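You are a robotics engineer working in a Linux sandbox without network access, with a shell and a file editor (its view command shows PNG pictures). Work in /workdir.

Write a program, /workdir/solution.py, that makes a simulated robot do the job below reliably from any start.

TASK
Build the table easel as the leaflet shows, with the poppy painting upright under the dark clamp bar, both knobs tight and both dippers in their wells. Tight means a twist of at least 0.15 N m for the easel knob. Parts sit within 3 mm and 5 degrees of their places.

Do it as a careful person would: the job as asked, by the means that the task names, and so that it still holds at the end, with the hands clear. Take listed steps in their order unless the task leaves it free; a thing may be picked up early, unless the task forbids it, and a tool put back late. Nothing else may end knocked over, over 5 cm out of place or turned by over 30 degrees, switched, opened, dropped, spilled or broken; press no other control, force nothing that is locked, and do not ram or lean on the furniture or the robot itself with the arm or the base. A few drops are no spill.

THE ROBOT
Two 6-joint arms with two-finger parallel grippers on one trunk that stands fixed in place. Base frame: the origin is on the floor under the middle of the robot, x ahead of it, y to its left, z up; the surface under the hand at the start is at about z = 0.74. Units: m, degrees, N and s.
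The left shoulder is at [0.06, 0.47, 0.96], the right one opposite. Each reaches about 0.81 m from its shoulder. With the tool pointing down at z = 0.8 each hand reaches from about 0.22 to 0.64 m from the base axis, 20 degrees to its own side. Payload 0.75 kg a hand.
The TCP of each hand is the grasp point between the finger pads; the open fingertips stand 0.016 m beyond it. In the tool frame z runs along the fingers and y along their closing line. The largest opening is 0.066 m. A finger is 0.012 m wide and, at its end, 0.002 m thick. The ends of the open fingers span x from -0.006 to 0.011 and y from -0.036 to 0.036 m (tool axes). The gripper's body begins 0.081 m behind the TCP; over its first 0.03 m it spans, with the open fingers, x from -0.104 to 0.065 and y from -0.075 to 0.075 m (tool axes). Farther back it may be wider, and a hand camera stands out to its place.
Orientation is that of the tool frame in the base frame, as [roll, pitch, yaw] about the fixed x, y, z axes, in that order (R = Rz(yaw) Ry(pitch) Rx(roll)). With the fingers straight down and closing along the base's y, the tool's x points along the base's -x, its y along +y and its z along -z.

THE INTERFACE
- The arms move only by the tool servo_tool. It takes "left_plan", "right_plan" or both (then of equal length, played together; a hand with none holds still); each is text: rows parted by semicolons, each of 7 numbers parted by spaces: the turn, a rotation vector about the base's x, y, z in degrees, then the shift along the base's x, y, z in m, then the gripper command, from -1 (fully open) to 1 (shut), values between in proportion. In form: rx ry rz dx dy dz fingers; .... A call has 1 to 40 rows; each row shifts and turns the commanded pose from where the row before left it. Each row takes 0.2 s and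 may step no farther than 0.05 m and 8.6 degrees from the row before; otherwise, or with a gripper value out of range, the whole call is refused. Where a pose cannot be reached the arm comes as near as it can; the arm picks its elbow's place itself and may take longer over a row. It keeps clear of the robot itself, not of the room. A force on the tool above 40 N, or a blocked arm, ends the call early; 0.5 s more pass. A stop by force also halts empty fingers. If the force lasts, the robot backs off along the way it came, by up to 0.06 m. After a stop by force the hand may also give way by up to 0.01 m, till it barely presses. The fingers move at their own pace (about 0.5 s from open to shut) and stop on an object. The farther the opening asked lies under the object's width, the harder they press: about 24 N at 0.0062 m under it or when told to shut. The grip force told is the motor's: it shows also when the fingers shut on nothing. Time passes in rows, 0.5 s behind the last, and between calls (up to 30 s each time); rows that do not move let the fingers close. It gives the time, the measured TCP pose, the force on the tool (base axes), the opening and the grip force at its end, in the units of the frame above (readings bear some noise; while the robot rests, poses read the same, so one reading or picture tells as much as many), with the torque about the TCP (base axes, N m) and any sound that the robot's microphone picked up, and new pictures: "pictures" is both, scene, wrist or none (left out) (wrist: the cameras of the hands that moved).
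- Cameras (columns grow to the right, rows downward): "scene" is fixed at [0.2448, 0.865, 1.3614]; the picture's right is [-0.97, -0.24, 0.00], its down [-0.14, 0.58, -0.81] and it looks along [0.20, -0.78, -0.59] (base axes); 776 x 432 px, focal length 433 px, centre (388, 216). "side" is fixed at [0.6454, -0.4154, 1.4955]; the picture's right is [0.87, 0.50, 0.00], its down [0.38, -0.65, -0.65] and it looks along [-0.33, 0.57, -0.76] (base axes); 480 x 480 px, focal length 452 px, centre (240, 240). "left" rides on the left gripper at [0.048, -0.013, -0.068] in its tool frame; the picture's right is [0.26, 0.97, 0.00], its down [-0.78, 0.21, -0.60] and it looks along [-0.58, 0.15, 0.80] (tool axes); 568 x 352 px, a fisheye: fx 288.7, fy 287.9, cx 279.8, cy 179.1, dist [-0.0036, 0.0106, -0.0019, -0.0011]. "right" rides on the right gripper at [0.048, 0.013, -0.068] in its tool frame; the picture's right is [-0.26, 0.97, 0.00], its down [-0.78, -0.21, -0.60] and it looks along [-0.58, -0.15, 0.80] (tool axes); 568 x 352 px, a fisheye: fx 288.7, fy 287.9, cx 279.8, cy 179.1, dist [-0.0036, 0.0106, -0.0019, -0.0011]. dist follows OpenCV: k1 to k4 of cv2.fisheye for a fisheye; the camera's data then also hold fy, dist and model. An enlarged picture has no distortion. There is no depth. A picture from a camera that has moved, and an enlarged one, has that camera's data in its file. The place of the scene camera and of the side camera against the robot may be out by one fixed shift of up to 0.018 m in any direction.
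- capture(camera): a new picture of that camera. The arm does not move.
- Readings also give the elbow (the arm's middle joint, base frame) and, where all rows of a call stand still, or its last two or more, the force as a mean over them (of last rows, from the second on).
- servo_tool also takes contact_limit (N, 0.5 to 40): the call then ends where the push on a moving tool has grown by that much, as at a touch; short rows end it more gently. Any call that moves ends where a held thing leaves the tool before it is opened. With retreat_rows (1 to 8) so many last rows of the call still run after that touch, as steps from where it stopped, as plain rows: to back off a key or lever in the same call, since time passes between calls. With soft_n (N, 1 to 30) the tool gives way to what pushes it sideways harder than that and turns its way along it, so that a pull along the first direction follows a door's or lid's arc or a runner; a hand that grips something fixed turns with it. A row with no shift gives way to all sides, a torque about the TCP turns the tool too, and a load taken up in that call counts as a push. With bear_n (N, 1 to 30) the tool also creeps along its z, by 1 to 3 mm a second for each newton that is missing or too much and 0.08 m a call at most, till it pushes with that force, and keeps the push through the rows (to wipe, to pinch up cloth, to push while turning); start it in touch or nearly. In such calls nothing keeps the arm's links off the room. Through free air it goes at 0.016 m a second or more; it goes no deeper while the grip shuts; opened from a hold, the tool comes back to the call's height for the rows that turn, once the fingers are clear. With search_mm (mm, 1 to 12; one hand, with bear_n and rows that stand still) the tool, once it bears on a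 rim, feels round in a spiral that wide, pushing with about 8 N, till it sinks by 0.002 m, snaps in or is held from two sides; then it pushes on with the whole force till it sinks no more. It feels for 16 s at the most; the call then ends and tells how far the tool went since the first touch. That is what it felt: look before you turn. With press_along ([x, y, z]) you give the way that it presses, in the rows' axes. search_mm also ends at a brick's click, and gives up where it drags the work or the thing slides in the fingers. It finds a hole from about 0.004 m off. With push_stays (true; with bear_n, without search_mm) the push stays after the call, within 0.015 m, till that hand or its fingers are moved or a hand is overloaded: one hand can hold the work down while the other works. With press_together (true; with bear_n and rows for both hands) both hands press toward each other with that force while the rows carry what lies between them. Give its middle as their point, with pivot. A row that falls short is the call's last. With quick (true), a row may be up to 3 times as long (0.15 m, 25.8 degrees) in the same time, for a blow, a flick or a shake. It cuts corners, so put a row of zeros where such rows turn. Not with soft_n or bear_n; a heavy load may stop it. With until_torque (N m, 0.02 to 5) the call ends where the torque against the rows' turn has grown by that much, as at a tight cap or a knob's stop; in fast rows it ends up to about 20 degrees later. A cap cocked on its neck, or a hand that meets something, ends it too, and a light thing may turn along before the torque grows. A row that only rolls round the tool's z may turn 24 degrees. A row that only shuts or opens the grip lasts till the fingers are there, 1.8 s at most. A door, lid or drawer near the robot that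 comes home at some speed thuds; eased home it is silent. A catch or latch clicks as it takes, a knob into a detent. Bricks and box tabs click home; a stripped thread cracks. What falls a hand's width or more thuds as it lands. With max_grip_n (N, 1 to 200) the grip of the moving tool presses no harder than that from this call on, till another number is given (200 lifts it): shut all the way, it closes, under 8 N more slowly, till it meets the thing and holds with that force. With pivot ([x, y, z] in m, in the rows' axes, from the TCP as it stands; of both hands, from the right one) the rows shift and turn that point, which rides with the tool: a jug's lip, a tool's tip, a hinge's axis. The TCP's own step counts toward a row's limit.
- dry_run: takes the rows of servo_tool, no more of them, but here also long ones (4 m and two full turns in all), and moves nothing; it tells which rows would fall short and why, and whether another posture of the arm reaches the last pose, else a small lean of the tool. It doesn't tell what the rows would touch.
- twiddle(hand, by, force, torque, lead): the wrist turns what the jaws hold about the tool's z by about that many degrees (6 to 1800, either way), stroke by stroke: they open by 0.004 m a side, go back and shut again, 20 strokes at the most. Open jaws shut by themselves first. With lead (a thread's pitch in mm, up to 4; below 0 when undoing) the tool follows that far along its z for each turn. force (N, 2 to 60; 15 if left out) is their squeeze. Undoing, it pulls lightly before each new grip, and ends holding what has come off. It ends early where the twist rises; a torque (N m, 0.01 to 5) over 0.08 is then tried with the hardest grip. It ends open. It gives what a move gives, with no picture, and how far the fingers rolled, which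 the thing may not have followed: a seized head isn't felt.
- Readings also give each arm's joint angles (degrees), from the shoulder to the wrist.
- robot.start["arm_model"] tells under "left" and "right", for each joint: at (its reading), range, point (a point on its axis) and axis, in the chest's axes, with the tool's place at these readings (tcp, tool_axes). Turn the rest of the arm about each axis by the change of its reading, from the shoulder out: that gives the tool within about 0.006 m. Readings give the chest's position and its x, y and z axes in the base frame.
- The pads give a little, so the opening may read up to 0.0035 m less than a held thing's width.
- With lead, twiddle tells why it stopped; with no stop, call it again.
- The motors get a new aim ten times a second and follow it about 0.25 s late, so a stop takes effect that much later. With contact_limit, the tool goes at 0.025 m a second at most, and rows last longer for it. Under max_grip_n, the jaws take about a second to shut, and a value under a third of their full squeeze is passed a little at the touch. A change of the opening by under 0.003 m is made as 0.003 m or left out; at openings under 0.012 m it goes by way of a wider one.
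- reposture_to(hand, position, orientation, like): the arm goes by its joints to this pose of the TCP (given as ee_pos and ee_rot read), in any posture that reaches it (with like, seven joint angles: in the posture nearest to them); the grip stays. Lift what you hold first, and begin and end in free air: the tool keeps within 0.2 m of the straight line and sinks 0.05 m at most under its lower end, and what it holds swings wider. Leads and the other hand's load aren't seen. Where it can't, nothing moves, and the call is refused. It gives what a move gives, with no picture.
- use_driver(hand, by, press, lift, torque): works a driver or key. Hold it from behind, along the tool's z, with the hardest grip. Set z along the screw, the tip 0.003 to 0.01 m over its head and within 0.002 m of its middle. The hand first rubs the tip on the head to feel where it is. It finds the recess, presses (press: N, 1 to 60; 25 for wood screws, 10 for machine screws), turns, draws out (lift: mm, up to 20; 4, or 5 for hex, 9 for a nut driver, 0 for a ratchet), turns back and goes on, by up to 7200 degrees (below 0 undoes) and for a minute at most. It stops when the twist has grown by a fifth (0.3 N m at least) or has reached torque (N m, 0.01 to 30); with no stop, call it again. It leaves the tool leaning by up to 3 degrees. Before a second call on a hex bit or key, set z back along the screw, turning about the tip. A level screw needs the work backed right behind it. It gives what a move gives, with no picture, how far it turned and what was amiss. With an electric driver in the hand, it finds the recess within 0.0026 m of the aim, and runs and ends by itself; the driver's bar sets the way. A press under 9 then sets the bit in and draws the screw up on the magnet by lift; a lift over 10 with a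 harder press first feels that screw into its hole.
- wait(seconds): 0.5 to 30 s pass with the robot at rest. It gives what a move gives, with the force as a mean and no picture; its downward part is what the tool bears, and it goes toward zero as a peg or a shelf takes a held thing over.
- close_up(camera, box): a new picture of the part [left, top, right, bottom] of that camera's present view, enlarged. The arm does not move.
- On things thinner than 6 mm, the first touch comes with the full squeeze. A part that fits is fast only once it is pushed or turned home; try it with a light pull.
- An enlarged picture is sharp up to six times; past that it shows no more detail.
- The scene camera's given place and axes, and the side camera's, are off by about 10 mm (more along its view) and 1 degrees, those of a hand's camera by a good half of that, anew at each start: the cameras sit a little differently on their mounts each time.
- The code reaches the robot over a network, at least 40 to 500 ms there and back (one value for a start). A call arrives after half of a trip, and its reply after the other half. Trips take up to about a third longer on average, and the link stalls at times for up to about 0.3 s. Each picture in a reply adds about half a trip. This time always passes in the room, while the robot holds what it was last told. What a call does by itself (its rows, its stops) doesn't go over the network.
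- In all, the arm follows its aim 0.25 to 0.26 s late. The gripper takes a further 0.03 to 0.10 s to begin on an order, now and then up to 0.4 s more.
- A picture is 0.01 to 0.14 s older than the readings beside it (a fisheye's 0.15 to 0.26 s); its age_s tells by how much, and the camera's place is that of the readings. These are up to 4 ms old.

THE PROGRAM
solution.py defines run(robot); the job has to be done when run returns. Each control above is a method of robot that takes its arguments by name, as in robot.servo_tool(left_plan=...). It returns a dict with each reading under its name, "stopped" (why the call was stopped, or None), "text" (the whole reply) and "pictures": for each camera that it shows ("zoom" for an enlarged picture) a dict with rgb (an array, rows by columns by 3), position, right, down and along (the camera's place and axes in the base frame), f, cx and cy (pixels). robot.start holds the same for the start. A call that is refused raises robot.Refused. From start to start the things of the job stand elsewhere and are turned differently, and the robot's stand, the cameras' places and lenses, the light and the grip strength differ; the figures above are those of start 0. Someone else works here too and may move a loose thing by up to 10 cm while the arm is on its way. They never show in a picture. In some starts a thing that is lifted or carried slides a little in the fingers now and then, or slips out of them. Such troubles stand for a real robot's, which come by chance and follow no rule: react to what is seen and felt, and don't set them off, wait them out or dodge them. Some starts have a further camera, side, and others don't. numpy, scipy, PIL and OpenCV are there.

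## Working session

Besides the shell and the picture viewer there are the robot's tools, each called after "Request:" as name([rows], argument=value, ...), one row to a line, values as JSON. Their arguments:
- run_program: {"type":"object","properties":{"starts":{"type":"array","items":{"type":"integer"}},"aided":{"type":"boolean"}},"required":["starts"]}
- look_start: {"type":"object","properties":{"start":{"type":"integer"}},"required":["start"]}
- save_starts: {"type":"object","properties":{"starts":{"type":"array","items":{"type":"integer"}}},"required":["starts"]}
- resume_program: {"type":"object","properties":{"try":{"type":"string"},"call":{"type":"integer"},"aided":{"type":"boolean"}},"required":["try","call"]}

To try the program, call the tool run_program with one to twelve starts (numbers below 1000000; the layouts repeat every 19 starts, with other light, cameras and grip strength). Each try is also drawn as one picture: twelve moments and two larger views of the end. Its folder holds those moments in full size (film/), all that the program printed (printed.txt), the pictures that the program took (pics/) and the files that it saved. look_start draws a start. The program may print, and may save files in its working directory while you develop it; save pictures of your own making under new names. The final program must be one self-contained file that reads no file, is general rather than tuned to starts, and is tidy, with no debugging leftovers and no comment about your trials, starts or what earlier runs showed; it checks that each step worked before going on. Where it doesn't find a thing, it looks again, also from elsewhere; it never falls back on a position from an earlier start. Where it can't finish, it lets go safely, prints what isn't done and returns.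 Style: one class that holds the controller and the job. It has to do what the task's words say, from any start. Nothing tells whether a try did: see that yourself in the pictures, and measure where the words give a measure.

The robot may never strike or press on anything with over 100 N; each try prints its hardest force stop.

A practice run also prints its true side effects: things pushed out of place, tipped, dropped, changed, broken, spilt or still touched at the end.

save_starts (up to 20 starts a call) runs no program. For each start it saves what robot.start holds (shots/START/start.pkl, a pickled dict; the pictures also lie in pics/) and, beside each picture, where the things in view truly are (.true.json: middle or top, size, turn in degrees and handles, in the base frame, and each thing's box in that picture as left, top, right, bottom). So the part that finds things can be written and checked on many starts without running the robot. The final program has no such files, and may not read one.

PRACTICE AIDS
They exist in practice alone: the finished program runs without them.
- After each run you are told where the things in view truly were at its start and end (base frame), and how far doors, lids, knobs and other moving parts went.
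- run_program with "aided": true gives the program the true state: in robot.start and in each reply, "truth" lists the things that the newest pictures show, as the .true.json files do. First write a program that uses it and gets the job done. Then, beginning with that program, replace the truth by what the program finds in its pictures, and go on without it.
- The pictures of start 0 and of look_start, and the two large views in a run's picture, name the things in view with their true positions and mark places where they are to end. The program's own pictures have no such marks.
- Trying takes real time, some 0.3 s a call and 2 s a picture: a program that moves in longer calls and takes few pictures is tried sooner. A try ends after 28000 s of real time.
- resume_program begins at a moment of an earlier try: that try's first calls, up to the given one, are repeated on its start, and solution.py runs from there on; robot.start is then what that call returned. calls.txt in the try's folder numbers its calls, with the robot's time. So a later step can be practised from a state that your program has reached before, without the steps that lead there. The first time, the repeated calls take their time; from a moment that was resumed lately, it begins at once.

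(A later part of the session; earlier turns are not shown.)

```bash
cd /workdir; cat src/60_motion.py src/55_looking.py
```

```text
    # ------------------------------------------------------------ planning moves

    def postures(self, hand, tools):
        """The joint angles for tool poses in the world, and the margin (about millimetres) left to the arm's limits."""
        flanges = inverse(self.place(hand + ' shoulder')) @ tools @ self.relative(hand + ' flange', hand)
        q, slack = solve_arm(hand, flanges)
        return q, np.minimum(slack - 8, 3 * joint_room(q - self.arms[hand].offsets))

    def tool_at(self, hand, q):
        return self.place(hand + ' shoulder') @ links(hand, q)[3] @ self.relative(hand, hand + ' flange')

    def own_frames(self, hand):
        return [name for name in self.frames if hand in self.lineage(name)]

    def hand_solids(self, hand, opening=None):
        """The gripper in the tool's frame: with the given opening and empty, or as it is and with its load."""
        arm = self.arms[hand]
        half = (arm.opening if opening is None else opening) / 2
        parts = [(np.eye(4), hand + ' palm'), (shift(y=half), 'finger+'), (shift(y=-half), 'finger-')]
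        if arm.load and opening is None:
            parts.append((self.frames[arm.load].T, self.frames[arm.load].kind))
        return np.concatenate([carried(T, MODELS[kind].solids) for T, kind in parts])

    def obstacles(self, but):
        return np.concatenate([self.all_solids(but), self.keep_out])

    def room(self, hand, q, avoid=None):
        """The clearance of the arm and its load in each posture."""
        moving = np.concatenate([carried(self.tool_at(hand, q), self.hand_solids(hand)), self.arm_solids(hand, q)[:, 1:]], 1)
        fixed = self.obstacles(self.own_frames(hand))
        return clearance(moving, fixed if avoid is None else np.concatenate([fixed, avoid]))

    def swept(self, hand, tools):
        """The room that the arm and its load take in these tool poses."""
        parts = carried(tools, self.hand_solids(hand)), self.arm_solids(hand, self.postures(hand, tools)[0])
        return np.concatenate(parts, 1).reshape(-1, 8, 3)

    def between(self, hand, start, goal, spacing):
        """Postures from one to the other, so close that no point of the hand moves much more than the spacing."""
        corners = apply(self.tool_at(hand, np.linspace(start, goal, 8)), 130 * np.r_[np.eye(3), -np.eye(3)])
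        length = np.linalg.norm(np.diff(corners, axis=0), axis=2).sum(0).max()
        return np.linspace(start, goal, int(max(length / spacing, np.abs(goal - start).max() * 2 / spacing)) + 2)

    def route(self, hand, goal, margin, widening, tilt, direct):
        """Waypoints to the goal that keep a margin to everything; at the ends it may be less, but it has to widen
        from there. A load leans by no more than the tilt beyond what it does at the ends."""
        ends = np.array([self.joints(hand), goal])
        end_room, end_tools = self.room(hand, ends), self.tool_at(hand, ends)
        load = self.arms[hand].load
        up = self.frames[load].T[:3, 2] if load else np.zeros(3)
        lowest = np.cos(min(np.arccos(np.clip(end_tools[:, 2, :3] @ up, -1, 1)).max() + tilt * DEG, np.pi))

        def allowed(q):
            tools = self.tool_at(hand, q)
            away = np.linalg.norm(tools[:, None, :3, 3] - end_tools[:, :3, 3], axis=2)
            need = np.minimum(margin, (end_room - 2 + widening * away).min(1))
            return (self.room(hand, q) >= need) & (tools[:, 2, :3] @ up >= lowest)

        def passable(start, end):
            q = self.between(hand, start, end, 14)
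            return allowed(q[::4]).all() and allowed(q).all()

        if end_room[1] < -1:
            return None
        if direct and passable(*ends):
            return list(ends)
        share = np.clip(self.random.uniform(-.3, 1.3, (400, 1)), 0, 1)
        stray = self.random.normal([0, -.6, -.2, 0, 0, 0], 1, (400, 6)) * self.random.uniform(.3, 1.5, (400, 1))
        vias = ends[0] + share * (ends[1] - ends[0]) + stray * [14, 18, 14, 25, 18, 25]
        vias = vias[(joint_room(vias - self.arms[hand].offsets) > 0) & (vias[:, 2] > 36)]
        vias = vias[np.argsort(np.linalg.norm((vias[:, None] - ends) * [2, 2, 2, 1, 1, .7], axis=2).sum(1))]
        exits, slack = self.postures(hand, np.concatenate([
            shift(z=rise) @ end_tools @ shift(z=-back) for rise, back in ((0, 50), (50, 0), (40, 40), (0, 110), (110, 0), (90, 90))]))
        vias, trees = np.r_[exits[slack > 0], vias], ([[ends[0]]], [[ends[1]]])
        for via in vias[allowed(vias)][:90]:
            reached = [next((path + [via] for path in tree[:1] + sorted(tree[1:], key=lambda p: np.abs(p[-1] - via).sum())[:2]
                             if passable(path[-1], via)), None) for tree in trees]
            if all(reached):
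                return reached[0] + reached[1][-2::-1]
            for tree, path in zip(trees, reached):
                tree += [path] if path else []
        return None

    # ------------------------------------------------------------ moving

    def send(self, hand, aims, touching=False, gone=np.zeros(6)):
        """Plays joint aims as rows; gone is how far each joint goes since it last turned. In free air, whatever lag friction
        does not explain is taken as the aim's own error and so made good by the next move. Tells whether all rows ran."""
        arm, complete = self.arms[hand], True
        for start in range(0, len(aims), 40):
            tools = links(hand, np.array([arm.aim, *aims[start:start + 40]]))[3]
            rows = [np.r_[step_between(a, b) / [1, 1, 1, 1000, 1000, 1000], 1 - 2 * arm.asked / FULL_OPENING]
                    for a, b in zip(tools, tools[1:])]
            plan = '; '.join(' '.join(f'{value:.6f}' for value in row) for row in rows)
            reply = self.note(self.robot.servo_tool(**{hand + '_plan': plan}))
            arm.aim = aims[start:start + 40][-1]
            complete = not reply['stopped'] and 'as far as the arm can' not in reply['text']
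            if not complete:
                arm.aim = arm.read + np.mean(dead_band(hand, arm.read), 0)
            self.check_hold(hand)
            if not complete:
                break
        if not touching:
            sliding = np.where(complete & (np.abs(gone) > .6), np.copysign(np.inf, gone), 0)
            explained = arm.read + np.clip(arm.aim - arm.read + sliding, *dead_band(hand, arm.read))
            arm.aim, arm.made_good = explained, arm.made_good + arm.aim - explained
        return complete

    def follow(self, hand, path, touching=False):
        """Goes through the postures, one a row, with the aim of each joint ahead by its friction."""
        arm, aims, gone = self.arms[hand], [], np.zeros(6)
        path = np.asarray(path) - arm.offsets
        lead = np.clip(arm.aim - arm.read, *dead_band(hand, arm.read))
        ahead = path[np.minimum(np.arange(len(path) - 1) + 3, len(path) - 1)]
        for here, there, change in zip(path, path[1:], ahead - path[:-1]):
            low, high = dead_band(hand, here)
            before, lead = lead, np.where(change > .05, high, np.where(change < -.05, low, lead))
            if not aims and np.abs(lead - before).max() > .4:
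                aims.append(here + lead)
            aims.append(there + lead)
            gone = np.where((there - here) * gone < 0, 0, gone) + there - here
        while True:
            chain = np.array([arm.aim, *aims])
            tools = links(hand, chain)[3]
            steps = np.array([step_between(a, b) for a, b in zip(tools, tools[1:])])
            long = np.flatnonzero((np.linalg.norm(steps[:, :3], axis=1) > 8.4) | (np.linalg.norm(steps[:, 3:], axis=1) > 48))
            if not len(long):
                return self.send(hand, aims, touching, gone)
            aims = list(np.insert(aims, long, (chain[long] + chain[long + 1]) / 2, 0))

    def travel(self, hand, goal):
        """Goes to a posture by a clear route, easing in and out of each leg. If stopped, it goes back and round."""
        for direct in (True, False):
            cares = ((25 if direct else 45, .35, 25), (20, .12, 25), (25, .2, 180), (10, .05, 180))
            waypoints = next(filter(None, (self.route(hand, goal, *care, direct) for care in cares)), None)
            if waypoints is None:
                return False
            path, stride = [waypoints[0]], {None: 18, 'base': 8}.get(self.arms[hand].load, 14)
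            for start, end in zip(waypoints, waypoints[1:]):
                fine, k = self.between(hand, start, end, 2), 0
                while k < len(fine) - 1:
                    k = min(k + int(min(stride, 3 + min(k, len(fine) - k) / 2)), len(fine) - 1)
                    path.append(fine[k])
            if self.follow(hand, path + [goal]):
                return True
            reached = np.argmin(np.abs(np.array(path) - self.joints(hand)).max(1))
            self.follow(hand, [self.joints(hand), *path[:max(reached, 1)][:-6:-1]])
        return False

    def move_to(self, hand, tool):
        require(self.travel(hand, self.postures(hand, tool)[0]), f'the {hand} arm found no clear way')

    def glide(self, hand, goal, pace=8., touching=False):
        """Moves the tool along a straight line, by so many millimetres a row."""
        start = self.place(hand)
        step = step_between(start, goal)
        rows = int(max(np.linalg.norm(step[3:]), 3 * np.linalg.norm(step[:3])) / pace) + 1
        path, margin = self.postures(hand, np.array([blend(start, goal, share) for share in np.linspace(0, 1, rows + 1)]))
        if margin[1:].min() < min(margin[0], -5) - 1 or np.abs(np.diff(path, axis=0)).max() > 45:
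            return False
        return self.follow(hand, path, touching)

    def settle(self, hand, name, goal, tolerance, tries=9):
        """Brings the tool, or a thing that it holds, to within a tolerance for each turn and shift of the goal.
        If much lag has to be made good, something is in the way, and the arm stops pushing."""
        arm = self.arms[hand]
        arm.made_good = np.zeros(6)
        for _ in range(tries):
            if np.all(np.abs(untwist(inverse(goal) @ self.place(name))) <= tolerance):
                return True
            if not self.glide(hand, goal @ self.relative(hand, name), 5):
                break
            if np.linalg.norm((links(hand, arm.read + arm.made_good)[3] - links(hand, arm.read)[3])[:3, 3]) > 9:
                arm.aim = arm.aim + arm.made_good
                self.glide(hand, self.place(hand), touching=True)
                break
        return np.all(np.abs(untwist(inverse(goal) @ self.place(name))) <= 2 * np.asarray(tolerance))

    def set_fingers(self, hand, opening):
        arm = self.arms[hand]
        arm.asked = min(opening, FULL_OPENING)
        self.send(hand, [arm.aim] * 2, touching=True)

    def park(self, hand, posture=PARKED):
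        return np.abs(self.joints(hand) - posture).max() < 5 or self.travel(hand, posture)

    def check_facing(self, view, name):
        """From afar the clamp bar looks the same end for end. If a close view fits better the other way round, it is turned."""
        if name == 'clamp bar' and self.frames[name].parent != 'mast':
            before, fitting = self.remember(), []
            for twin in (np.eye(4), END_FOR_END):
                self.relabel(name, twin)
                self.loosen(name, spread(1, 1))
                fitting.append((self.align(view, name, 0) or 0) * len(self.outline_in(view, name).uv))
                self.restore(before)
            if fitting[1] > 1.05 * fitting[0] + 5:
                self.relabel(name, END_FOR_END)
                require(False, 'the clamp bar is the other way round')

    def edge_points(self, name, near=None, radius=np.inf):
        """Points just off the thing's edges, in the world."""
        samples = MODELS[self.frames[name].kind].samples
        points = apply(self.place(name), samples[:, :3] + .5 * (samples[:, 6:9] + samples[:, 9:12]))
        return points if near is None else points[np.linalg.norm(points - near, axis=1) < radius]

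    def shown(self, camera, points, eye=None, solids=None):
        eye = self.place(camera + ' camera') if eye is None else eye
        solids = self.all_solids() if solids is None else solids
        return in_frame(self.lenses[camera], apply(inverse(eye), points)) & ~hidden(points, eye[:3, 3], solids)

    def snap(self, camera, points=None, border=15):
        """A picture, enlarged round the points if they fill only a part of it. None if they are not in view."""
        lens, box = self.lenses[camera], None
        if points is not None:
            seen = apply(inverse(self.place(camera + ' camera')), points[self.shown(camera, points)])
            if len(seen) < 8:
                return None
            uv, size = pixels(lens, seen), np.array(lens['rgb'].shape[1::-1])
            half = np.maximum(np.ptp(uv, axis=0) / 2 + border * lens['f'] / np.linalg.norm(seen, axis=1).mean(), 30)
            middle = (uv.min(0) + uv.max(0)) / 2
            if (half / size).max() < .3:
                box = [int(side) for side in (*np.maximum(middle - half, 0), *np.minimum(middle + half, size))]
        self.note(self.robot.wait(seconds=.5))
        for hand in HANDS:
            self.check_hold(hand)
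        reply = self.robot.close_up(camera=camera, box=box) if box else self.robot.capture(camera=camera)
        return self.view(camera, reply['pictures']['zoom' if box else camera])

    def sight(self, hand, name, doubt, carrier=None, view=None):
        """Follows a thing up in a hand's view and, if that leaves it in doubt, with the fixed cameras.
        The hand that holds the painting sees it edge on, which is too little to seek it by."""
        edge_on = self.arms[hand].load == name == 'painting'
        seen = self.follow_up(view or self.snap(hand), name, doubt * (not edge_on), carrier)
        for camera in self.fixed_cameras:
            if edge_on or not seen or self.blur(name, hand) > 8:
                view = self.snap(camera, self.edge_points(name), 40)
                seen |= bool(view) and self.follow_up(view, name, doubt, carrier)
        return seen

    def find_lookout(self, hand, groups, across=None, avoid=None, distance=(200, 330), pitch=(100, 175), eagerness=1.):
        """A posture from which the hand's camera sees each group of points, at right angles to across if given."""
        points, count = np.concatenate(groups), 3000
        aims = turn(Z, self.random.uniform(0, 360, count)) @ turn(Y, self.random.uniform(*pitch, count))
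        eyes = (shift(*(points.min(0) + points.max(0)) / 2) @ aims @ shift(z=-self.random.uniform(*distance, count))
                @ turn(Z, self.random.uniform(0, 360, count)) @ turn(X, self.random.uniform(-18, 5, count)))
        q, margin = self.postures(hand, eyes @ self.relative(hand, hand + ' camera'))
        cost = eagerness * np.abs(q - self.joints(hand)) @ [2, 2, 2, 1, 1, .5] / 600 + self.random.uniform(0, .1, count)
        if across is not None:
            cost += (eyes[:, :3, 2] @ across) ** 2
        others, own = self.all_solids(but=self.own_frames(hand)), self.hand_solids(hand)
        best = np.flatnonzero(margin > 10)
        veiled = np.mean([hidden(eyes[best, :3, 3], point, others) for group in groups for point in self.random.choice(group, 6)], 0)
        best = best[np.argsort(cost[best] + 2 * veiled)[:120]]
        best = best[self.room(hand, q[best], avoid=avoid) > 22][:40]
        for i in best:
            solids = np.concatenate([others, carried(eyes[i] @ self.relative(hand, hand + ' camera'), own)])
            cost[i] -= sum(np.sqrt(self.shown(hand, group[::1 + len(group) // 40], eyes[i], solids).mean())
                           for group in groups) * 3 / len(groups)
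        return q[best[np.argsort(cost[best])]]

    def go_look(self, hand, groups, **wishes):
        return any(self.travel(hand, q) for q in self.find_lookout(hand, groups, **wishes)[:3])
```

```bash
cd /workdir; cat src/57_finding.py src/67_survey.py
```

```text
    # ------------------------------------------------------------ finding

    def retain(self, view, views):
        """Adds a view to those that are searched. A hand's view gets a frame that stays when the arm moves on."""
        if view.camera in HANDS:
            view.frame = f'view {len(views)}'
            self.add(view.frame, view.camera + ' camera', np.eye(4), np.zeros((6, 6)))
            self.attach(view.frame, 'table', np.zeros((6, 6)))
        view.distances, view.level = edge_distances(view.tones), np.percentile(view.tones[::3, ::3, 0], 90)
        view.arms = covered(view.picture, self.place(view.frame), self.all_solids(but=[*self.things(), *self.loads(), *self.lost]))
        views.append(view)

    def set_aside(self, views, name):
        """Marks in the views what the arms and the other things account for."""
        others = [self.solids(other)[other in BOARDS:] for other in self.things() + self.loads() if name not in self.lineage(other)]
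        for view in views:
            view.eye = self.place(view.frame)
            view.taken = view.arms | covered(view.picture, view.eye, [solid for solids in others for solid in solids])

    @staticmethod
    def score(views, kind, poses, tolerance=1.2, count=150):
        """How well the thing, at each of these poses, explains the views."""
        sums, middles = np.zeros((6 if tolerance else 2, len(poses))), apply(poses, MODELS[kind].middle[None])[:, 0]
        for view in views:
            chosen = np.flatnonzero(in_frame(view.picture, apply(inverse(view.eye), middles), -30))
            if len(chosen):
                sums[:, chosen] += agreement(view, kind, poses[chosen], tolerance, count)
        return merged(sums)

    def dropper(self, kind):
        """A function that lowers or raises poses of a thing till it lies on the table, a board or a rack."""
        heights = np.full((FIELD[1] - FIELD[0]) // CELL, self.place('table')[2, 3] + 2 * (kind not in SEATS), np.float32)
        for board in BOARDS if kind in SEATS else ():
            for solid in self.solids(board)[:1 if kind == 'painting' else None] if board in self.frames else ():
                cv2.fillConvexPoly(heights, np.int32((solid[4:, 1::-1] - FIELD[0, ::-1]) / CELL), solid[4:, 2].mean())
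        feet = MODELS[kind].samples[:, :3]
        feet = feet[np.any([rest[2, :3] @ feet.T < (rest[2, :3] @ feet.T).min() + 8 for rest in LOOKS[kind].rests], 0)]

        def drop(poses):
            points = apply(np.float32(poses), np.float32(feet))
            cells = np.clip((points[..., :2] - FIELD[0]) / CELL, 0, np.subtract(heights.shape, 1)).astype(int)
            return shift(z=(heights[cells[..., 0], cells[..., 1]] - points[..., 2]).max(1) + 1.7 * (kind == 'knob') * poses[:, 2, 2]) @ poses
        return drop

    def climb(self, views, kind, poses, stages, drop=None):
        """Improves the poses by random steps, keeping fewer at each stage. With drop they stay as they rest."""
        body = MODELS[kind]
        for keep, step in stages:
            brood = 1000 // keep
            tries = np.repeat(poses[:keep], brood, 0)
            change = self.random.normal(size=(len(tries), 6)) * self.random.uniform(0, 1.6 * step, (len(tries), 1))
            change[:, :3] *= 50 / np.maximum(np.abs(tries[:, :3, :3]) @ body.radii, 25)
            change *= [0, 0, 1, 1, 1, 0] if drop else [1, 1, 1, 1, 1, .6]
            change[::brood] = 0
            middles = apply(tries, body.middle[None])[:, 0]
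            tries = shift(*(middles + change[:, 3:]).T) @ turned(change[:, :3]) @ shift(*-middles.T) @ tries
            tries = drop(tries) if drop else tries
            scores = self.score(views, kind, tries, max(.7 * step, 1.2), 40 if step > 3 else 90).reshape(-1, brood)
            poses = tries.reshape(-1, brood, 4, 4)[np.arange(len(scores)), scores.argmax(1)][np.argsort(-scores.max(1))]
        return poses

    def guesses(self, kind, count=40000):
        """Random poses in which a thing may stand; the painting stands only in its holder."""
        rests = LOOKS[kind].rests[self.random.integers(len(LOOKS[kind].rests), size=count)] @ shift(*-MODELS[kind].middle)
        x, y, yaw = self.random.uniform([*FIELD[0], 0], [*FIELD[1], 360], (count, 3)).T
        if kind == 'painting':
            return (self.place('right board') @ shift(y / 10, HOLDER_Y) @ turn(Z, yaw // 180 * 180) @ rests)[:600]
        if kind in BOARDS:
            y, yaw = np.abs(y) * BOARDS[kind], yaw / 6 - 120
        return shift(x, y) @ turn(Z, yaw) @ rests

    def seek(self, views, name, kind):
        """The pose of a thing that explains the views best, its score and whether it lies askew."""
        self.set_aside(views, name)
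        drop, middle = self.dropper(kind), MODELS[kind].middle
        poses = drop(self.guesses(kind))
        for keep, tolerance, count in ((3000, 0, 12), (100, 8, 40)):
            poses = poses[np.argsort(-self.score(views, kind, poses, tolerance, count))[:keep]]
        poses = self.climb(views, kind, poses, [(100, 9), (40, 5), (16, 3)], drop)[:6]
        if kind not in BOARDS:
            middles = apply(poses, middle[None])[:, 0].T
            poses = np.r_[poses, shift(*middles) @ turn(Z, 180) @ shift(*-middles) @ poses]
        poses = self.climb(views, kind, poses, [(12, 2.5), (12, 1.5), (4, 1)], drop)
        askew = self.climb(views, kind, poses, [(4, 4), (4, 3), (4, 2), (2, 1)])[0] if kind in SEATS else poses[0]
        resting, free = self.score(views, kind, np.array([poses[0], askew]))
        tilt, rise = np.linalg.norm(askew[2, :3] - poses[0, 2, :3]) / DEG, (apply(askew, middle) - apply(poses[0], middle))[2]
        if free > resting + .05 and (tilt > 6 * 25 / MODELS[kind].radii[:2].clip(25, 60).max() or abs(rise) > 4):
            return Record(T=askew, score=free, askew=True)
        return Record(T=poses[0], score=resting, askew=False)

    def enter(self, name, kind, found):
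        """Takes a thing that was found into the belief. It shares the error of the things that were seen with it."""
        A = adjoint(pose(found.T[:3, :3].T, MODELS[kind].middle))
        doubt = spread([3, 3, 2], [3, 3, 2.5]) if found.askew else spread([.3, .3, 2], [3, 3, .4])
        anchor = next((other for other in ('base', *BOARDS) if other != name and other in self.things()), 'table')
        self.add(name, anchor, inverse(self.place(anchor)) @ found.T, A @ doubt @ A.T, kind)
        self.attach(name, 'table', spread([0, 0, 2], [30, 30, 0]) * (anchor == 'table'))
        self.lost.discard(name)

    def relocate(self, views, name):
        """Seeks a thing afresh and takes over what is found, unless its old place does as well. Tells whether it moved."""
        kind = name.rstrip(' 12')
        found = self.seek(views, name, kind)
        if name in self.things():
            kept = self.climb(views, kind, self.place(name)[None], [(1, 1.2)])
            if found.score < max(self.score(views, kind, kept)[0] + .03, .35):
                return False
        self.enter(name, kind, found)
        if max([0] + [self.align(view, name) or 0 for view in views]) < FITS and found.score < .45 and name in SOUGHT[2:]:
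            self.lost.add(name)
        return True

    def register(self, view, names):
        """Finds out how the camera stands to the things as a whole, then aligns each. Gives those that fit."""
        frame, before = view.frame, self.remember()
        view.eye, view.taken = self.place(frame), view.arms
        counts = {name: len(self.outline_in(view, name).uv) for name in names}
        names = sorted((name for name in names if counts[name] > 11), key=lambda name: -counts[name])
        if not names:
            return []
        anchor, root = self.place(names[0]), np.linalg.cholesky(self.doubt(names[0], frame) + VIEW_NOISE)
        size, tries = np.linalg.norm(root[3:]), np.zeros((1, 6))
        if size > 5:
            for share in np.geomspace(1.2, .1, 6):
                tries = np.repeat(tries, 600 // len(tries), 0)
                tries += share * self.random.normal(size=tries.shape) * self.random.random((len(tries), 1)) ** .5
                errors = tries @ root.T
                moves = anchor @ shift(*errors[:, 3:].T) @ turned(errors[:, :3]) @ inverse(anchor)
                sums = sum(agreement(view, self.frames[name].kind, moves @ self.place(name), max(share * size / 3, 1.5), 40)
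                           for name in names[:7])
                tries = tries[np.argsort(-merged(sums) * (1 - (tries ** 2).sum(1) / 300))[:20]]
            self.measure(names[0], frame, root @ tries[0], spread(.7, 2.5))
        fitting = [name for name in names if (self.align(view, name) or 0) >= FITS]
        if 2 * sum(counts[name] for name in fitting) < sum(counts[name] for name in names):
            self.restore(before)
            return []
        return fitting

    # ------------------------------------------------------------ surveying

    def free_hands(self):
        return [hand for hand in HANDS if not self.arms[hand].load]

    def stand_aside(self, hand):
        """Parks an empty hand, wide open, where its arm hides least of the table from the fixed cameras."""
        points = np.transpose(grid(np.arange(280, 700, 40), np.arange(-450, 560, 40), [TABLE_HEIGHT + 20]))
        eyes = [self.place(camera + ' camera') for camera in self.fixed_cameras]
        mounts = np.concatenate([carried(eye, np.array(bulk(-40, 40, -40, 40, -60, 20).solids)) for eye in eyes])

        def hiding(q):
            solids = self.swept(hand, self.tool_at(hand, q[None]))
            return (sum(hidden(points, eye[:3, 3], solids).mean() for eye in eyes) + (clearance(solids[None], mounts)[0] < 20)
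                    + np.abs(q - PARKED).sum() / 3000)

        postures = [np.r_[swing, fold, PARKED[3:]] for swing, fold in product((5, -25, -55), (PARKED[1:3], [-55, 115]))]
        if any(self.park(hand, q) for q in sorted(postures, key=hiding)[:3]):
            self.set_fingers(hand, FULL_OPENING)

    def find_base(self):
        """Finds the base in one view, of a fixed camera or else of a hand. Gives the middles of the areas round it."""
        middle = np.transpose(grid([380, 480, 580], [-100, 50, 200], [TABLE_HEIGHT]))
        for cameras in (self.fixed_cameras, HANDS[:1], HANDS[1:], HANDS[:1]):
            views = []
            for camera in cameras:
                if camera not in HANDS or self.go_look(camera, [middle], distance=(330, 420), pitch=(135, 178), eagerness=0):
                    self.retain(self.snap(camera), views)
            finds = sorted(((self.seek([view], 'base', 'base'), view) for view in views), key=lambda find: -find[0].score)
            for found, view in finds:
                self.enter('base', 'base', found)
                if found.score > .48 and self.register(view, ['base']):
                    return self.place('base')[:3, 3] + [[-20, aside, 0] for aside in (270, 0, -270)]
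                self.lost.add('base')
        require(False, 'the base was not found')

    def overlook(self):
        """The fixed cameras' views of each area, and the things that show in them but fit in none."""
        views, shown, fitting = [], set(), set()
        area = np.transpose(grid([-200, -70, 70, 200], [-170, 0, 170], [0, 60]))
        for camera, middle in product(self.fixed_cameras, self.areas):
            view = self.snap(camera, middle + area)
            if view and not any(all(view.picture[key] == other.picture[key] for key in ('f', 'cx', 'cy')) for other in views):
                self.retain(view, views)
                fitting.update(self.register(view, self.things()))
                shown.update(name for name in self.things() if len(self.outline_in(view, name).uv) > 20)
        return views, shown - fitting

    def look_over(self, hand, views, names):
        """Adds two views of a hand's side of the table and of the named things there. Gives the things that fit in them."""
        near = [name for name in names if name in SOUGHT[2:] and (self.place(name)[1, 3] > self.areas[1, 1]) == (hand == 'left')]
        groups = [self.edge_points(hand + ' board'), self.edge_points('base')]
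        groups += [np.concatenate([self.edge_points(name) for name in near])] * 2 if near else []
        sighted = set()
        for eagerness in (.5, -.3):
            if self.go_look(hand, groups, avoid=LOW_AIR, distance=(260, 380), pitch=(130, 178), eagerness=eagerness):
                self.retain(self.snap(hand), views)
                fitting = self.register(views[-1], self.things())
                if not fitting and self.register(views[-1], [name for name in self.things() if name not in names]):
                    fitting = [name for name in self.things() if (self.align(views[-1], name) or 0) >= FITS]
                sighted.update(fitting)
                if not fitting:
                    views.pop()
        self.park(hand)
        return sighted

    def search(self, views, names):
        """Seeks things in the views, and adds views of the hands till each is also made out from close by."""
        sighted = set()
        for attempt in range(5):
            sighted -= {name for name in names if self.relocate(views, name)}
            names = [name for name in names if name not in sighted]
            for hand in self.free_hands() if names and attempt < 4 else ():
                sighted |= self.look_over(hand, views, names)
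        self.lost.update(name for name in names if name in SOUGHT[2:])

    def bench(self):
        """The frame on the table between the boards: x along their row, y toward the back."""
        left, right = (self.place(board)[:3, 3] for board in BOARDS)
        return shift(*(left + right) / 2) @ turn(Z, heading(right - left))

    def calibrate(self, hand):
        """Measures where a hand's camera sits, by the fingers: first by their dark shape, then by their edges."""
        fingers, camera, fits = [hand + ' finger+', hand + ' finger-'], self.frames[hand + ' camera'], []
        for opening in (FULL_OPENING, 40, 20):
            self.set_fingers(hand, opening)
            view = self.snap(hand)
            for reach in () if fits else (8, 8, 5, 3, 1.5):
                moves = self.random.normal(size=(2000, 3)) * self.random.uniform(0, 1.5 * reach, (2000, 1))
                darkness = sum(contrast(view.tones, self.outline_in(view, name), moves, reach / 4) for name in fingers)
                self.add(view.frame, hand, shift(*-moves[np.argmax(darkness)]) @ camera.T, spread(.5, 2))
                camera = self.frames[view.frame]
            fits += [self.align(view, name) or 0 for name in fingers]
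        return np.median(fits) >= FITS

    def survey(self):
        """Measures the grippers in their own cameras and finds all things. The arms then keep out of the space
        behind and beside the boards, where the leaflet and other people's things are."""
        self.keep_out = np.r_[FURNITURE, LOW_AIR]
        for hand in HANDS:
            calibrated = self.calibrate(hand)
            self.stand_aside(hand)
            require(calibrated, f'the {hand} camera could not make out its fingers')
        self.areas = self.find_base()
        self.add('mast', 'base', np.eye(4), MAST_PLAY)
        self.search(self.overlook()[0], SOUGHT)
        behind = carried(self.bench() @ shift(0, 180) @ turn(X, -25), np.array(bulk(-600, 600, 0, 50, 0, 290).solids))
        beside = [carried(self.place(board) @ shift(-275 * side), np.array(bulk(-130, 130, 0, 290, 0, 63).solids))
                  for board, side in BOARDS.items()]
        self.keep_out = np.concatenate([FURNITURE, behind, *beside])

    def review(self):
        """Seeks anew whatever is lost or no longer shows where it was."""
        for hand in self.free_hands():
            self.stand_aside(hand)
        for hand, arm in self.arms.items():
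            if arm.load:
                arm.marks = None
                self.seek_load(hand)
        self.nudge_easel()
        views, missing = self.overlook()
        seats = {name: self.frames[name].T for name in self.lost if self.frames[name].parent != 'table'}
        self.search(views, [name for name in ('base', *SOUGHT)
                            if name in self.lost or name in missing and self.frames[name].parent == 'table'])
        for name in self.lost & set(seats):
            self.seat_part(name, seats[name])
```

```bash
cd /workdir; cat /tmp/far.py; cat dev/logged.py; cat tools/devsol.py; cat tools/brief.sh; nproc
```

```text
import glob,re,ast,numpy as np
for f in sorted(glob.glob('runs/05[378]_*/log.txt')):
    L=open(f).read().split('\n')
    for i,l in enumerate(L):
        m=re.match(r'\[(\d+)\]\s+inspect (\w+) \[(.*?)\] \[(.*?)\] (\[.*\])',l)
        if not m: continue
        tags=[(t[:-5],float(t[-4:])) for t in ast.literal_eval(m[5])]
        for k in range(len(tags)-1):
            if tags[k][0]==tags[k+1][0] and (k==0 or tags[k-1][0]!=tags[k][0]) and tags[k+1][1]>=max(.7,tags[k][1]+.1):
                if 'clamp' in tags[k][0] and tags[k][1]>=.85: continue
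                nx=re.search(r'inspect (\w+) (\[.*?\])',L[i+1])
                print(f[5:-8].replace('start',''),m[1],'host' if k==0 else 'part',tags[k][0],tags[k][1],tags[k+1][1],'[%s]'%' '.join(m[3].split()),'next',nx and nx[1][0]+' '.join(nx[2].split()))
from aid import *
import traceback
class Logged(Debug):
    def say(s,*a): print('[%d]'%s.robot.n,*a,flush=True)
    record=None
    def view(s,camera,picture):
        if s.record is not None: s.record.append((camera,picture,{k:v for k,v in s.reply.items() if k not in('pictures','truth')}))
        return super().view(camera,picture)
    def survey(s):
        s.record=[]; super().survey()
        pickle.dump(dict(start=s.robot.start,views=s.record),open('views.pk','wb')); s.record=None
        s.say('things',' | '.join('%s %.0f %.0f %.0f %.0f'%(n,*apply(s.place(n),MODELS[s.frames[n].kind].middle),heading(s.place(n)[:3,2 if 'post' in n else 0])) for n in s.things()),'LOST',s.lost)
    def seek(s,views,name,kind):
        f=super().seek(views,name,kind); s.found=f; return f
    def relocate(s,views,name):
        r=super().relocate(views,name); f=s.found
        if r: s.say('   found',name,'%.2f'%f.score,'askew'*f.askew,np.round(apply(f.T,MODELS[s.frames[name].kind].middle)),'up',np.round(f.T[2,:3],2),'yaw %.0f'%heading(f.T[:3,2 if 'post' in name else 0]),len(views))
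        return r
    def register(s,view,names):
        r=super().register(view,names)
        if not r: s.say('   unregistered',view.camera,view.n)
        return r
    def search(s,views,names):
        s.say('search',names if len(names)<12 else 'all'); super().search(views,names); s.say('searched; lost',s.lost)
    def choose_site(s):
        s.rehearsing=True; s.merits=[]; t=time.process_time(); r=super().choose_site(); s.rehearsing=False
        s.say('site',r[:2,3].round(),'%.0f'%heading(r[:3,0]),np.round(s.merits,1).tolist(),'cpu %.0f'%(time.process_time()-t)); return r
    rehearsing=False
    def rehearse(s,site,to_beat):
        r=super().rehearse(site,to_beat); s.merits.append(r); return r
    def pick_up(s,plan):
        s.say('pick',plan.name,plan.hand,'skew',plan.skew,'merit %.2f'%plan.merit,plan.grip[:3,3].round(),plan.grip[:3,2])
        return super().pick_up(plan)
    def close_on(s,plan,*f,**k):
        off=untwist(s.relative(plan.name,plan.hand)@plan.grip); super().close_on(plan,*f,**k); s.grip=plan.grip; a=s.arms[plan.hand]; s.say('  closed',off.round(1),untwist(s.relative(plan.name,plan.hand)@plan.grip).round(1),'%.1f'%a.opening,s.reply[plan.hand+'_grasp_force'],'marks',a.marks and len(a.marks.uv))
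    def relabel(s,name,twin):
        super().relabel(name,twin); s.grip=inverse(twin)@s.grip
    def check_load(s,hand,*a):
        s.how=''; super().check_load(hand,*a); n=s.arms[hand].load; s.say('  load',s.how or 'kept',untwist(s.relative(n,hand)@s.grip).round(1),'blur %.1f'%s.blur(n,hand),'%.1f'%s.arms[hand].opening)
    how=''
    def track_load(s,hand,*a):
        n=s.arms[hand].load; T=s.frames[n].T; r=super().track_load(hand,*a); s.how+='lost' if not r else '' if s.frames[n].T is T else 'MOVED'; return r
    def measure_load(s,hand,view): s.how+='meas'; super().measure_load(hand,view)
    def seek_load(s,hand):
        n=s.arms[hand].load; T=s.frames[n].T; sc=s.score; got=[]
        def score(*a,**k): got.append(sc(*a,**k)); return got[-1]
        s.score=score
        try: r=super().seek_load(hand)
        finally: del s.score
        s.say('   seek load',r,'%.2f near %.2f'%(got[0].max(),got[0][560:660].max()),untwist(s.frames[n].T@inverse(T)).round()); return r
    def come_down(s,hand,name,seat):
        n=s.robot.n; super().come_down(hand,name,seat); s.say('      came',s.robot.n-n,s.error_at(name,seat@shift(z=PARTS[s.frames[name].kind].entry+1.5)).round(1))
    def on_stud(s,hand,name,seat):
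        e=s.error_at(name,seat).round(1); r=super().on_stud(hand,name,seat); s.say('  on stud',r,e,s.error_at(name,seat).round(1)); return r
    def glide(s,hand,goal,*a,**k):
        n=s.robot.n; r=super().glide(hand,goal,*a,**k)
        if n==s.robot.n: s.say('      glide refused',hand,step_between(s.place(hand),goal))
        return r
    def settle(s,hand,name,goal,*a,**k):
        n=s.robot.n; r=super().settle(hand,name,goal,*a,**k); A=s.arms[hand]; d=np.linalg.norm((links(hand,A.read+A.made_good)[3]-links(hand,A.read)[3])[:3,3])
        if d>5 or not r: s.say('      settle',name,r,s.robot.n-n,'made good %.1f'%d,untwist(inverse(goal)@s.place(name)).round(1))
        return r
    def send(s,hand,aims,touching=False,gone=np.zeros(6),**k):
        A=s.arms[hand]; before=np.r_[A.aim,A.read]; r=super().send(hand,aims,touching,gone,**k)
        with open('sends.txt','a') as f: print(s.robot.n,HANDS.index(hand),int(touching),int(r),int(bool(A.load)),len(aims),*np.round(np.r_[before,aims[-1],A.read,gone],2),file=f)
        return r
    def next_stop(s):
        r=super().next_stop()
        if r is not s.site: s.say('stopover',r[:2,3].round())
        return r
    def travel(s,hand,goal):
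        r=super().travel(hand,goal)
        if not r: s.say('      no travel',hand,s.joints(hand).round(),goal.round(),s.room(hand,np.array([s.joints(hand),goal])).round())
        return r
    def release(s,hand):
        f=sys._getframe(1)
        if f.f_code.co_name=='tighten':
            name,felt,free=(f.f_locals[k] for k in ('name','felt','free'))
            if len(felt)>1 or not felt or len(free)<4: s.say('   stroke',s.turned[name],np.round(felt,2).tolist(),'%.2f'%np.median(free),[round(a.opening,1) for a in s.arms.values()])
        super().release(hand)
    def persist(s,step,*args,**k):
        def traced(*a):
            try: step(*a)
            except (ValueError,LookupError): traceback.print_exc(file=sys.stdout); raise
        return super().persist(step if step in (s.survey,s.clear) else traced,*args,**k)
    def plan_strokes(s,name,seat):
        p=super().plan_strokes(name,seat)
        if not s.rehearsing and p: s.say('  strokes',p.hand,p.stroke,'lean %.0f'%np.degrees(np.arccos(-p.grip[2,2])),'%.2f'%p.merit,s.turned[name])
        return p
    def hand_over(s,giver,plan): s.say('handover',giver,plan.grip[:3,3].round(),plan.grip[:3,2]); return super().hand_over(giver,plan)
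    def set_down(s,hand,place): s.say('set down',place[:3,3].round(),'%.0f'%heading(place[:3,0])); return super().set_down(hand,place)
    def wiggle(s,hand,name,seat,h):
        n=s.robot.n; super().wiggle(hand,name,seat,h)
        if n!=s.robot.n: s.say('      wiggled',s.robot.n-n,s.error_at(name,seat).round(1))
    def calibrate(s,hand):
        T=s.frames[hand+' camera'].T; r=super().calibrate(hand); s.say('calibrated',hand,r,step_between(T,s.frames[hand+' camera'].T).round(1)); return r
    def peer(s,hand):
        n=s.arms[hand].load; k=s.frames[n].kind; T=s.relative(n,HOSTS[k]); r=super().peer(hand)
        if k in SMALL: s.say('  peer',r,(s.relative(n,HOSTS[k])-T)[:3,3].round(1),sd(s.doubt(n,HOSTS[k])),s.cur and s.cur[2])
        return r
    def refit(s,name,seat): s.say('refit',name); return super().refit(name,seat)
    def inspect(s,hand,name,*a,**k):
        H=HOSTS[s.frames[name].kind]; T=s.relative(name,H); r=super().inspect(hand,name,*a,**k); s.say('  inspect',r,(s.relative(name,H)-T)[:3,3].round(1),sd(s.doubt(name,H))[3:],s.cur and s.cur[2]); return r
    def slide(s,hand,name,seat,height,*a):
        super().slide(hand,name,seat,height,*a); s.say('      slid %.0f'%height,s.error_at(name,seat@shift(z=height)).round(1),s.reply[hand+'_force'])
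    def lower(s,hand,name,seat):
        try: return super().lower(hand,name,seat)
        finally: s.say('  lowered',s.error_at(name,seat).round(1),s.reply[hand+'_force'])
    def check_seated(s,name,seat):
        r=super().check_seated(name,seat); s.say('  seated',r,untwist(inverse(seat)@s.frames[name].T).round(1),'| true z',' '.join('%s %.0f'%(t['name'].split()[1][:4],t['centre'][2]*1000) for t in s.robot.true if 'centre' in t and (t['centre'][2]>.8 and 'leaflet' not in t['name'] or 'dipper' in t['name'])),s.lateral()); return r
    def lateral(s):
        c={k:np.array(t['centre'])*1000 for t in s.robot.true for k in ('ledge','poppy') if k in t['name'] and 'centre' in t}
        return 'LAT %.1f'%((c['poppy']-c['ledge'])@s.place('base')[:3,0]) if len(c)==2 and c['poppy'][2]>880 else ''
    def go(s,first=0,last=99):
        out=sys.stdout; sys.stdout=open('log.txt','w',buffering=1)
        try:
            for i,(what,step,args) in enumerate(s.steps()):
                if first<=i<=last:
                    s.say('STEP',i,what); ok=s.persist(step,*args,attempts=s.attempts); s.checkpoint('s%d'%i)
                    if not ok: print('NOT DONE',what); break
            else: print('ALL DONE')
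            for h in HANDS: s.persist(s.clear,h,attempts=2)
        except Exception: traceback.print_exc(file=sys.stdout)
        s.flush()
        sys.stdout.close(); sys.stdout=out
        print(' | '.join(l.strip()[9*l.startswith('Setback'):][:70] for l in open('log.txt') if 'DONE' in l or 'etback' in l or 'Error' in l))
    attempts=6
import sys; sys.path.insert(0,'/workdir/dev')
from logged import *
def run(robot):
    Logged(robot).go()
#!/bin/bash
# brief.sh RUN start... : condensed log
r=$1; shift
for k in "$@"; do echo "--- $k"; grep -E "${P:-STEP|pick|lowered|seated|etback|!!|handover|set down|search|strokes|Error|DONE|refit|site|no travel|refused}" $(ls /workdir/runs/${r}_start$k/{log,printed}.txt 2>/dev/null | head -1) | sed -E "s/'//g; s/ +/ /g; s/\(the readings.*//" | cut -c1-${W:-150} | uniq | head -n ${N:-60}; done
2
```

```bash
cd /workdir; cat src/30_vision.py
```

```text
# ---------------------------------------------------------------- pictures

def camera_pose(picture):
    return pose(np.c_[picture['right'], picture['down'], picture['along']], np.multiply(picture['position'], 1000))


def pixels(picture, points):
    """Where points given in the camera's frame show in the picture."""
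    if picture.get('model') == 'fisheye':
        radius = np.hypot(points[..., :1], points[..., 1:2]) + 1e-9
        angle = np.arctan2(radius, points[..., 2:])
        bent = angle * np.polyval([*picture['dist'][::-1], 1], angle ** 2)
        return points[..., :2] * bent / radius * [picture['f'], picture['fy']] + [picture['cx'], picture['cy']]
    return points[..., :2] / np.maximum(points[..., 2:], 1e-3) * picture['f'] + [picture['cx'], picture['cy']]


def in_frame(picture, points, border=4):
    uv = pixels(picture, points)
    return (points[..., 2] > 10) & np.all((uv > border) & (uv < np.subtract(picture['rgb'].shape[1::-1], border)), -1)


def colours(picture):
    """Log brightness, red over blue and red over green."""
    logs = np.log(picture['rgb'].astype(np.float32) + 20)
    return np.dstack([logs.mean(2), logs[..., 0] - logs[..., 2], logs[..., 0] - logs[..., 1]])


def table_tint(picture):
    """The colour cast of the pale surfaces, which is mostly that of the table."""
    tones = colours(picture)[::3, ::3].reshape(-1, 3)
    tones = tones[picture['rgb'][::3, ::3].max(2).ravel() < 250]
    pale = tones[tones[:, 0] > np.percentile(tones[:, 0], 90) - .25]
    return np.float32([0, *np.median(pale[:, 1:], 0)])


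def ramp(value, zero, one):
    return np.clip((value - zero) / (one - zero), 0, 1)


def likeness(tones):
    """How much the tones look like each material."""
    light, warmth = tones[..., 0], tones[..., 1]
    return np.stack([np.ones_like(light), ramp(warmth, .06, .22), ramp(warmth, 0, -.08),
                     ramp(light, 5, 4.5) * ramp(warmth, .25, .12)])


def outline(body, picture, eye, blockers):
    """The model's edge points that the picture shows. The eye's pose and the blockers are in the model's frame."""
    points, along, m, n, bevel, material = np.split(body.samples, [3, 6, 9, 12, 13], 1)
    ray = unit(eye[:3, 3] - points)
    least, most = np.sort([(m * ray).sum(1), (n * ray).sum(1)], 0)
    outward = unit(np.cross(along, ray))
    outward *= np.where((outward * (m + n)).sum(1, keepdims=True) < 0, -1, 1)
    rim = (least <= 0)[:, None]
    rows = np.c_[points + bevel * (np.where(rim, outward, unit(m + n)) - m - n), points + .4 * unit(m + n),
                 along, outward, rim, material]
    rows = rows[(most > .02) & (rim[:, 0] | (least > .12)) & (np.abs((along * ray).sum(1)) < .97)]
    for radius, z0, z1, material in body.tubes:
        distance = np.hypot(*eye[:2, 3])
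        if distance > max(2 * radius, .2 * abs(eye[2, 3])):
            sides = turn(Z, heading(eye[:3, 3]) + np.array([1, -1]) * np.arccos(radius / distance) / DEG)[:, :3, 0]
            rows = np.r_[rows, [np.r_[radius * side + z * Z, (radius + .4) * side + z * Z, Z, side, 1, material]
                                for side, z in product(sides, np.linspace(z0 + 1, z1 - 1, 6))]]
    rows = rows[in_frame(picture, apply(inverse(eye), rows[:, :3]))]
    if len(rows):
        rows = rows[~hidden(rows[:, 3:6], eye[:3, 3], blockers)]
    seen = apply(inverse(eye), rows[:, :3])
    uv = pixels(picture, seen)
    slope = np.stack([(pixels(picture, seen + .01 * axis) - uv) / .01 for axis in eye[:3, :3]], 2)
    tangent = unit(np.einsum('nij,nj->ni', slope, rows[:, 6:9]))
    normal = tangent[:, ::-1] * [1, -1]
    normal *= np.where(np.einsum('ni,nij,nj->n', normal, slope, rows[:, 9:12]) < 0, -1, 1)[:, None]
    gradient = np.einsum('ni,nij->nj', normal, slope)
    return Record(points=rows[:, :3], uv=uv, tangent=tangent, normal=normal, scale=np.linalg.norm(gradient, axis=1),
                  rim=rows[:, 12] > 0, material=rows[:, 13].astype(int), slopes=np.c_[np.cross(rows[:, :3], gradient) * DEG, gradient])


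def changes(strips):
    """How fast the tones change along each strip."""
    return np.sqrt(gaussian_filter1d(strips, .9, axis=1, order=1, mode='nearest') ** 2 @ [1, 2, 2])


def grain(tones):
    """How strong the false edges get that a picture's noise makes, times the brightness there."""
    smooth = cv2.blur(tones, (1, 6))[::4]
    return 3.5 * np.median(changes(smooth) * np.exp(smooth[..., 0]))


def edges_across(view, line, reach):
    """The offsets (pixels) and strengths of the five best edges across each point of an outline."""
    steps = np.arange(-reach - 4, reach + 5)
    uv = (line.uv[:, None] + steps[:, None] * line.normal[:, None] - .5).astype(np.float32)
    tangent = line.tangent[:, None].astype(np.float32)
    strips = np.mean([cv2.remap(view.tones, uv + k * tangent, None, cv2.INTER_LINEAR, borderMode=cv2.BORDER_REPLICATE)
                      for k in (-2.5, -1.2, 0, 1.2, 2.5)], 0)
    change, like = changes(strips), likeness(strips)[line.material, np.arange(len(uv))]
    inside, outside = np.maximum(like[:, :-6], like[:, 1:-5]), np.maximum(like[:, 6:], like[:, 5:-1])
    fitting = np.where(line.rim[:, None], inside, np.minimum(inside, outside))
    before, peak, after = change[:, 2:-4], change[:, 3:-3], change[:, 4:-2]
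    faint = .03 ** 2 + (view.grain * np.exp(-strips[:, 3:-3, 0])) ** 2
    strength = np.where((peak > before) & (peak >= after), peak ** 2 / (peak ** 2 + faint) * (.1 + .9 * fitting), 0)
    offset = steps[3:-3] + np.clip(.5 * (before - after) / np.minimum(before - 2 * peak + after, -1e-9), -1, 1)
    best = np.argsort(-strength * np.exp(-.5 * (steps[3:-3] / steps[-1]) ** 2), axis=1)[:, :5]
    return np.take_along_axis(offset, best, 1), np.take_along_axis(strength, best, 1)


def contrast(tones, line, moves, margin):
    """For each shift of a thing, how much lighter the picture is just outside its outline than just inside."""
    def light(side):
        uv = line.uv + (moves @ line.slopes[:, 3:].T + side * margin * line.scale)[..., None] * line.normal
        return cv2.remap(tones[..., 0], np.float32(uv - .5), None, cv2.INTER_LINEAR, borderMode=cv2.BORDER_REPLICATE)
    return np.clip(light(1) - light(-1), -1, 1) @ line.rim


def pull_onto_edges(slopes, scale, offset, strength, guess, tries, widths):
    """Moves each try (in standard deviations, from the guess) onto the edges and gives the best."""
    noise = ((.4 * scale) ** 2 + .6) * max(1, len(scale) / 40)
    for width in widths:
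        miss = offset - ((tries - guess) @ slopes.T)[..., None]
        weight = strength * np.exp(-.5 * (miss / np.maximum(width * scale, .8)[:, None]) ** 2)
        total = weight.sum(2) + .15
        stiffness = (slopes.T * (weight.sum(2) / total / noise)[:, None]) @ slopes + np.eye(6)
        pull = ((weight * miss).sum(2) / total / noise) @ slopes - tries
        tries = tries + np.linalg.solve(stiffness, pull[..., None])[..., 0]
    best = np.argmax(np.log(total).sum(1) - (tries ** 2).sum(1))
    return tries[best], np.linalg.inv(stiffness[best]), weight[best].max(1) > .2


# ---------------------------------------------------------------- recognising things

PALE, TEAL = [-.1, .32, .14], [-.48, -.2, -.12]
FIELD, CELL, COARSE = np.array([[200, -620], [800, 620]]), 3, 4
BOARDS = {'left board': 1, 'right board': -1}


def look(tone, vary=.25, rests=([0, 0, 0],), marks=(), marks_vary=(.4, .1, .06)):
    """Tone is that of the top faces, against the table. Rests are the turns in which the thing lies still.
    A mark is a point, its normal and its tone; marks tell apart poses that have the same outline."""
    return Record(tone=tone, vary=[vary, .13, .07], rests=turned(rests), marks_vary=marks_vary,
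                  marks=np.reshape([np.concatenate(mark) for mark in marks], (-1, 9)))


GRASS, SKY, CANVAS, BRASS, PLASTIC, STEEL = np.array(
    [[-.7, .29, -.07], [-.33, -.22, -.13], [-.35, .15, .05], [-.9, .75, .22], [-1.1, -.08, -.02], [-.4, -.03, 0]])
LOOKS = {
    'base': look(PALE),
    'left board': look(TEAL),
    'right board': look(TEAL),
    'painting': look([.1, .03, .01], rests=[[0, 0, 0], [0, 180, 0]], marks=[mark for x in (-80, -60, 60, 80) for mark in (
        ([x, -2, 12], -Y, GRASS), ([x, -2, 138], -Y, SKY), ([x, 2, 90], Y, CANVAS))]),
    'ledge': look(PALE),
    'clamp bar': look([-.73, .35, .22], rests=[[0, 0, 0], [-12.3, 0, 0]]),
    'post': look(PALE, rests=[[90, 0, 0]], marks=[([0, 1, z], Y, BRASS) for z in (246, 250, 254)], marks_vary=(.5, .35, .15)),
    'head rail': look(PALE),
    'dipper': look([-.8, -.1, -.05], .6),
    'knob': look(PLASTIC, .35, rests=[[0, 0, 0], [90, 0, 0]], marks=[
        mark for side in (X, Y, -X, -Y) for mark in ((6 * side + 18 * Z, Z, PLASTIC), (6 * side, -Z, STEEL))]),
}


def edge_distances(tones):
    """For each of eight directions, the distance (quarter pixels) to the nearest edge that faces that way."""
    smooth = cv2.GaussianBlur(tones * np.float32([1, 1.4, 1.4]), (0, 0), .8)
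    slopes = np.array([cv2.Sobel(smooth, cv2.CV_32F, *order) for order in ((1, 0), (0, 1))]) / 8
    dx, dy = np.take_along_axis(slopes, np.argmax((slopes ** 2).sum(0), 2)[None, :, :, None], 3)[..., 0]
    edges = cv2.Canny(np.int16(1000 * dx), np.int16(1000 * dy), 22, 40, L2gradient=True) > 0
    facing = np.arctan2(dy, dx) / DEG
    apart = [cv2.distanceTransform(np.uint8(~edges | (np.abs(wrap(2 * facing - 45 * k)) > 42)), cv2.DIST_L2, 3) for k in range(8)]
    return np.uint8(np.minimum(4 * np.array(apart), 255))


def covered(picture, eye, solids):
    """Which coarse pixels of the picture the solids cover."""
    rows, columns = np.mgrid[:picture['rgb'].shape[0]:COARSE, :picture['rgb'].shape[1]:COARSE] + COARSE / 2
    plane = np.c_[columns.ravel() - picture['cx'], rows.ravel() - picture['cy']] / picture['f']
    radius = np.linalg.norm(plane, axis=1, keepdims=True)
    angle = radius if picture.get('model') == 'fisheye' else np.arctan(radius)
    far = apply(eye, 4000 * np.c_[unit(plane) * np.sin(angle), np.cos(angle)])
    mask = np.zeros(len(far), bool)
    for solid in solids:
        offsets = solid - eye[:3, 3]
        axis = unit(offsets.mean(0))
        near = np.flatnonzero((far - eye[:3, 3]) @ axis > 4000 * (unit(offsets) @ axis).min() - 1)
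        if len(near):
            mask[near] |= hidden(far[near], eye[:3, 3], solid[None])
    return cv2.dilate(np.uint8(mask.reshape(rows.shape)), np.ones((2, 2))) > 0


def agreement(view, kind, poses, tolerance, count):
    """For each pose, over about count points: the summed fit and the summed weight of the colours, and with a
    tolerance also of the edges and the marks. A point that something else covers counts little, and as a poor fit."""
    samples, looks, picture = MODELS[kind].samples, LOOKS[kind], view.picture
    samples = samples[np.linspace(0, len(samples) - 1, min(count, len(samples))).astype(int)]
    points, along, m, n, _, material = np.split(samples, [3, 6, 9, 12, 13], 1)
    T = np.float32(inverse(view.eye) @ poses)
    eyes, size = inverse(T)[:, None, :3, 3], np.array(picture['rgb'].shape[1::-1])

    def total(uv, facing, fit):
        column, row = np.moveaxis(np.clip(uv, 0, size - 1).astype(int), -1, 0)
        weight = facing & (uv[..., 0] > 2) & (uv[..., 1] > 2) & (column < size[0] - 2) & (row < size[1] - 2)
        taken = view.taken[row // COARSE, column // COARSE]
        return [(weight * np.where(taken, .04, fit(row, column))).sum(1), (weight * np.where(taken, .2, 1)).sum(1)]

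    def tone_fit(spots, normals, tones, vary):
        return total(pixels(picture, apply(T, spots)), (unit(eyes - spots) * normals).sum(-1) > .2,
                     lambda *at: np.exp(-.5 * (((view.tones[at] - tones - view.level * X) / vary) ** 2).sum(-1)))

    upper = ((m - n) @ looks.rests[0, 2, :3] >= 0)[:, None]
    face, side = np.where(upper, m, n), np.where(upper, n, m)
    shade = np.clip(1 - poses[:, 2, :3] @ face.T, 0, 1)[..., None]
    tones = np.where((material == WOOD) & (kind in BOARDS), PALE, looks.tone) - .55 * shade * X
    sums = tone_fit(points - 3.5 * side, face, tones, looks.vary * (1 + .6 * shade))
    if tolerance:
        uv, rays = pixels(picture, apply(T, points)), eyes - points
        direction = np.round(heading(pixels(picture, apply(T, points + along)) - uv) / 22.5 + 4).astype(int) % 8
        slack = 4 * np.maximum(tolerance * picture['f'] / np.linalg.norm(rays, axis=-1), 1.3)
        sums += total(uv, np.maximum((rays * m).sum(-1), (rays * n).sum(-1)) > 0,
                      lambda *at: np.exp(-.5 * (view.distances[(direction, *at)] / slack) ** 2))
        sums += tone_fit(*np.split(looks.marks, 3, 1), looks.marks_vary)
    return np.array(sums)


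def merged(sums):
    """One score, from 0 to 1, for the sums of agreement."""
    colour, *rest = sums[::2] / (sums[1::2] + np.array([2, 4, .5])[:len(sums) // 2, None])
    return np.sqrt(colour) * rest[0] * np.where(sums[5] > 0, .7 + .4 * rest[1], 1) if rest else colour
```

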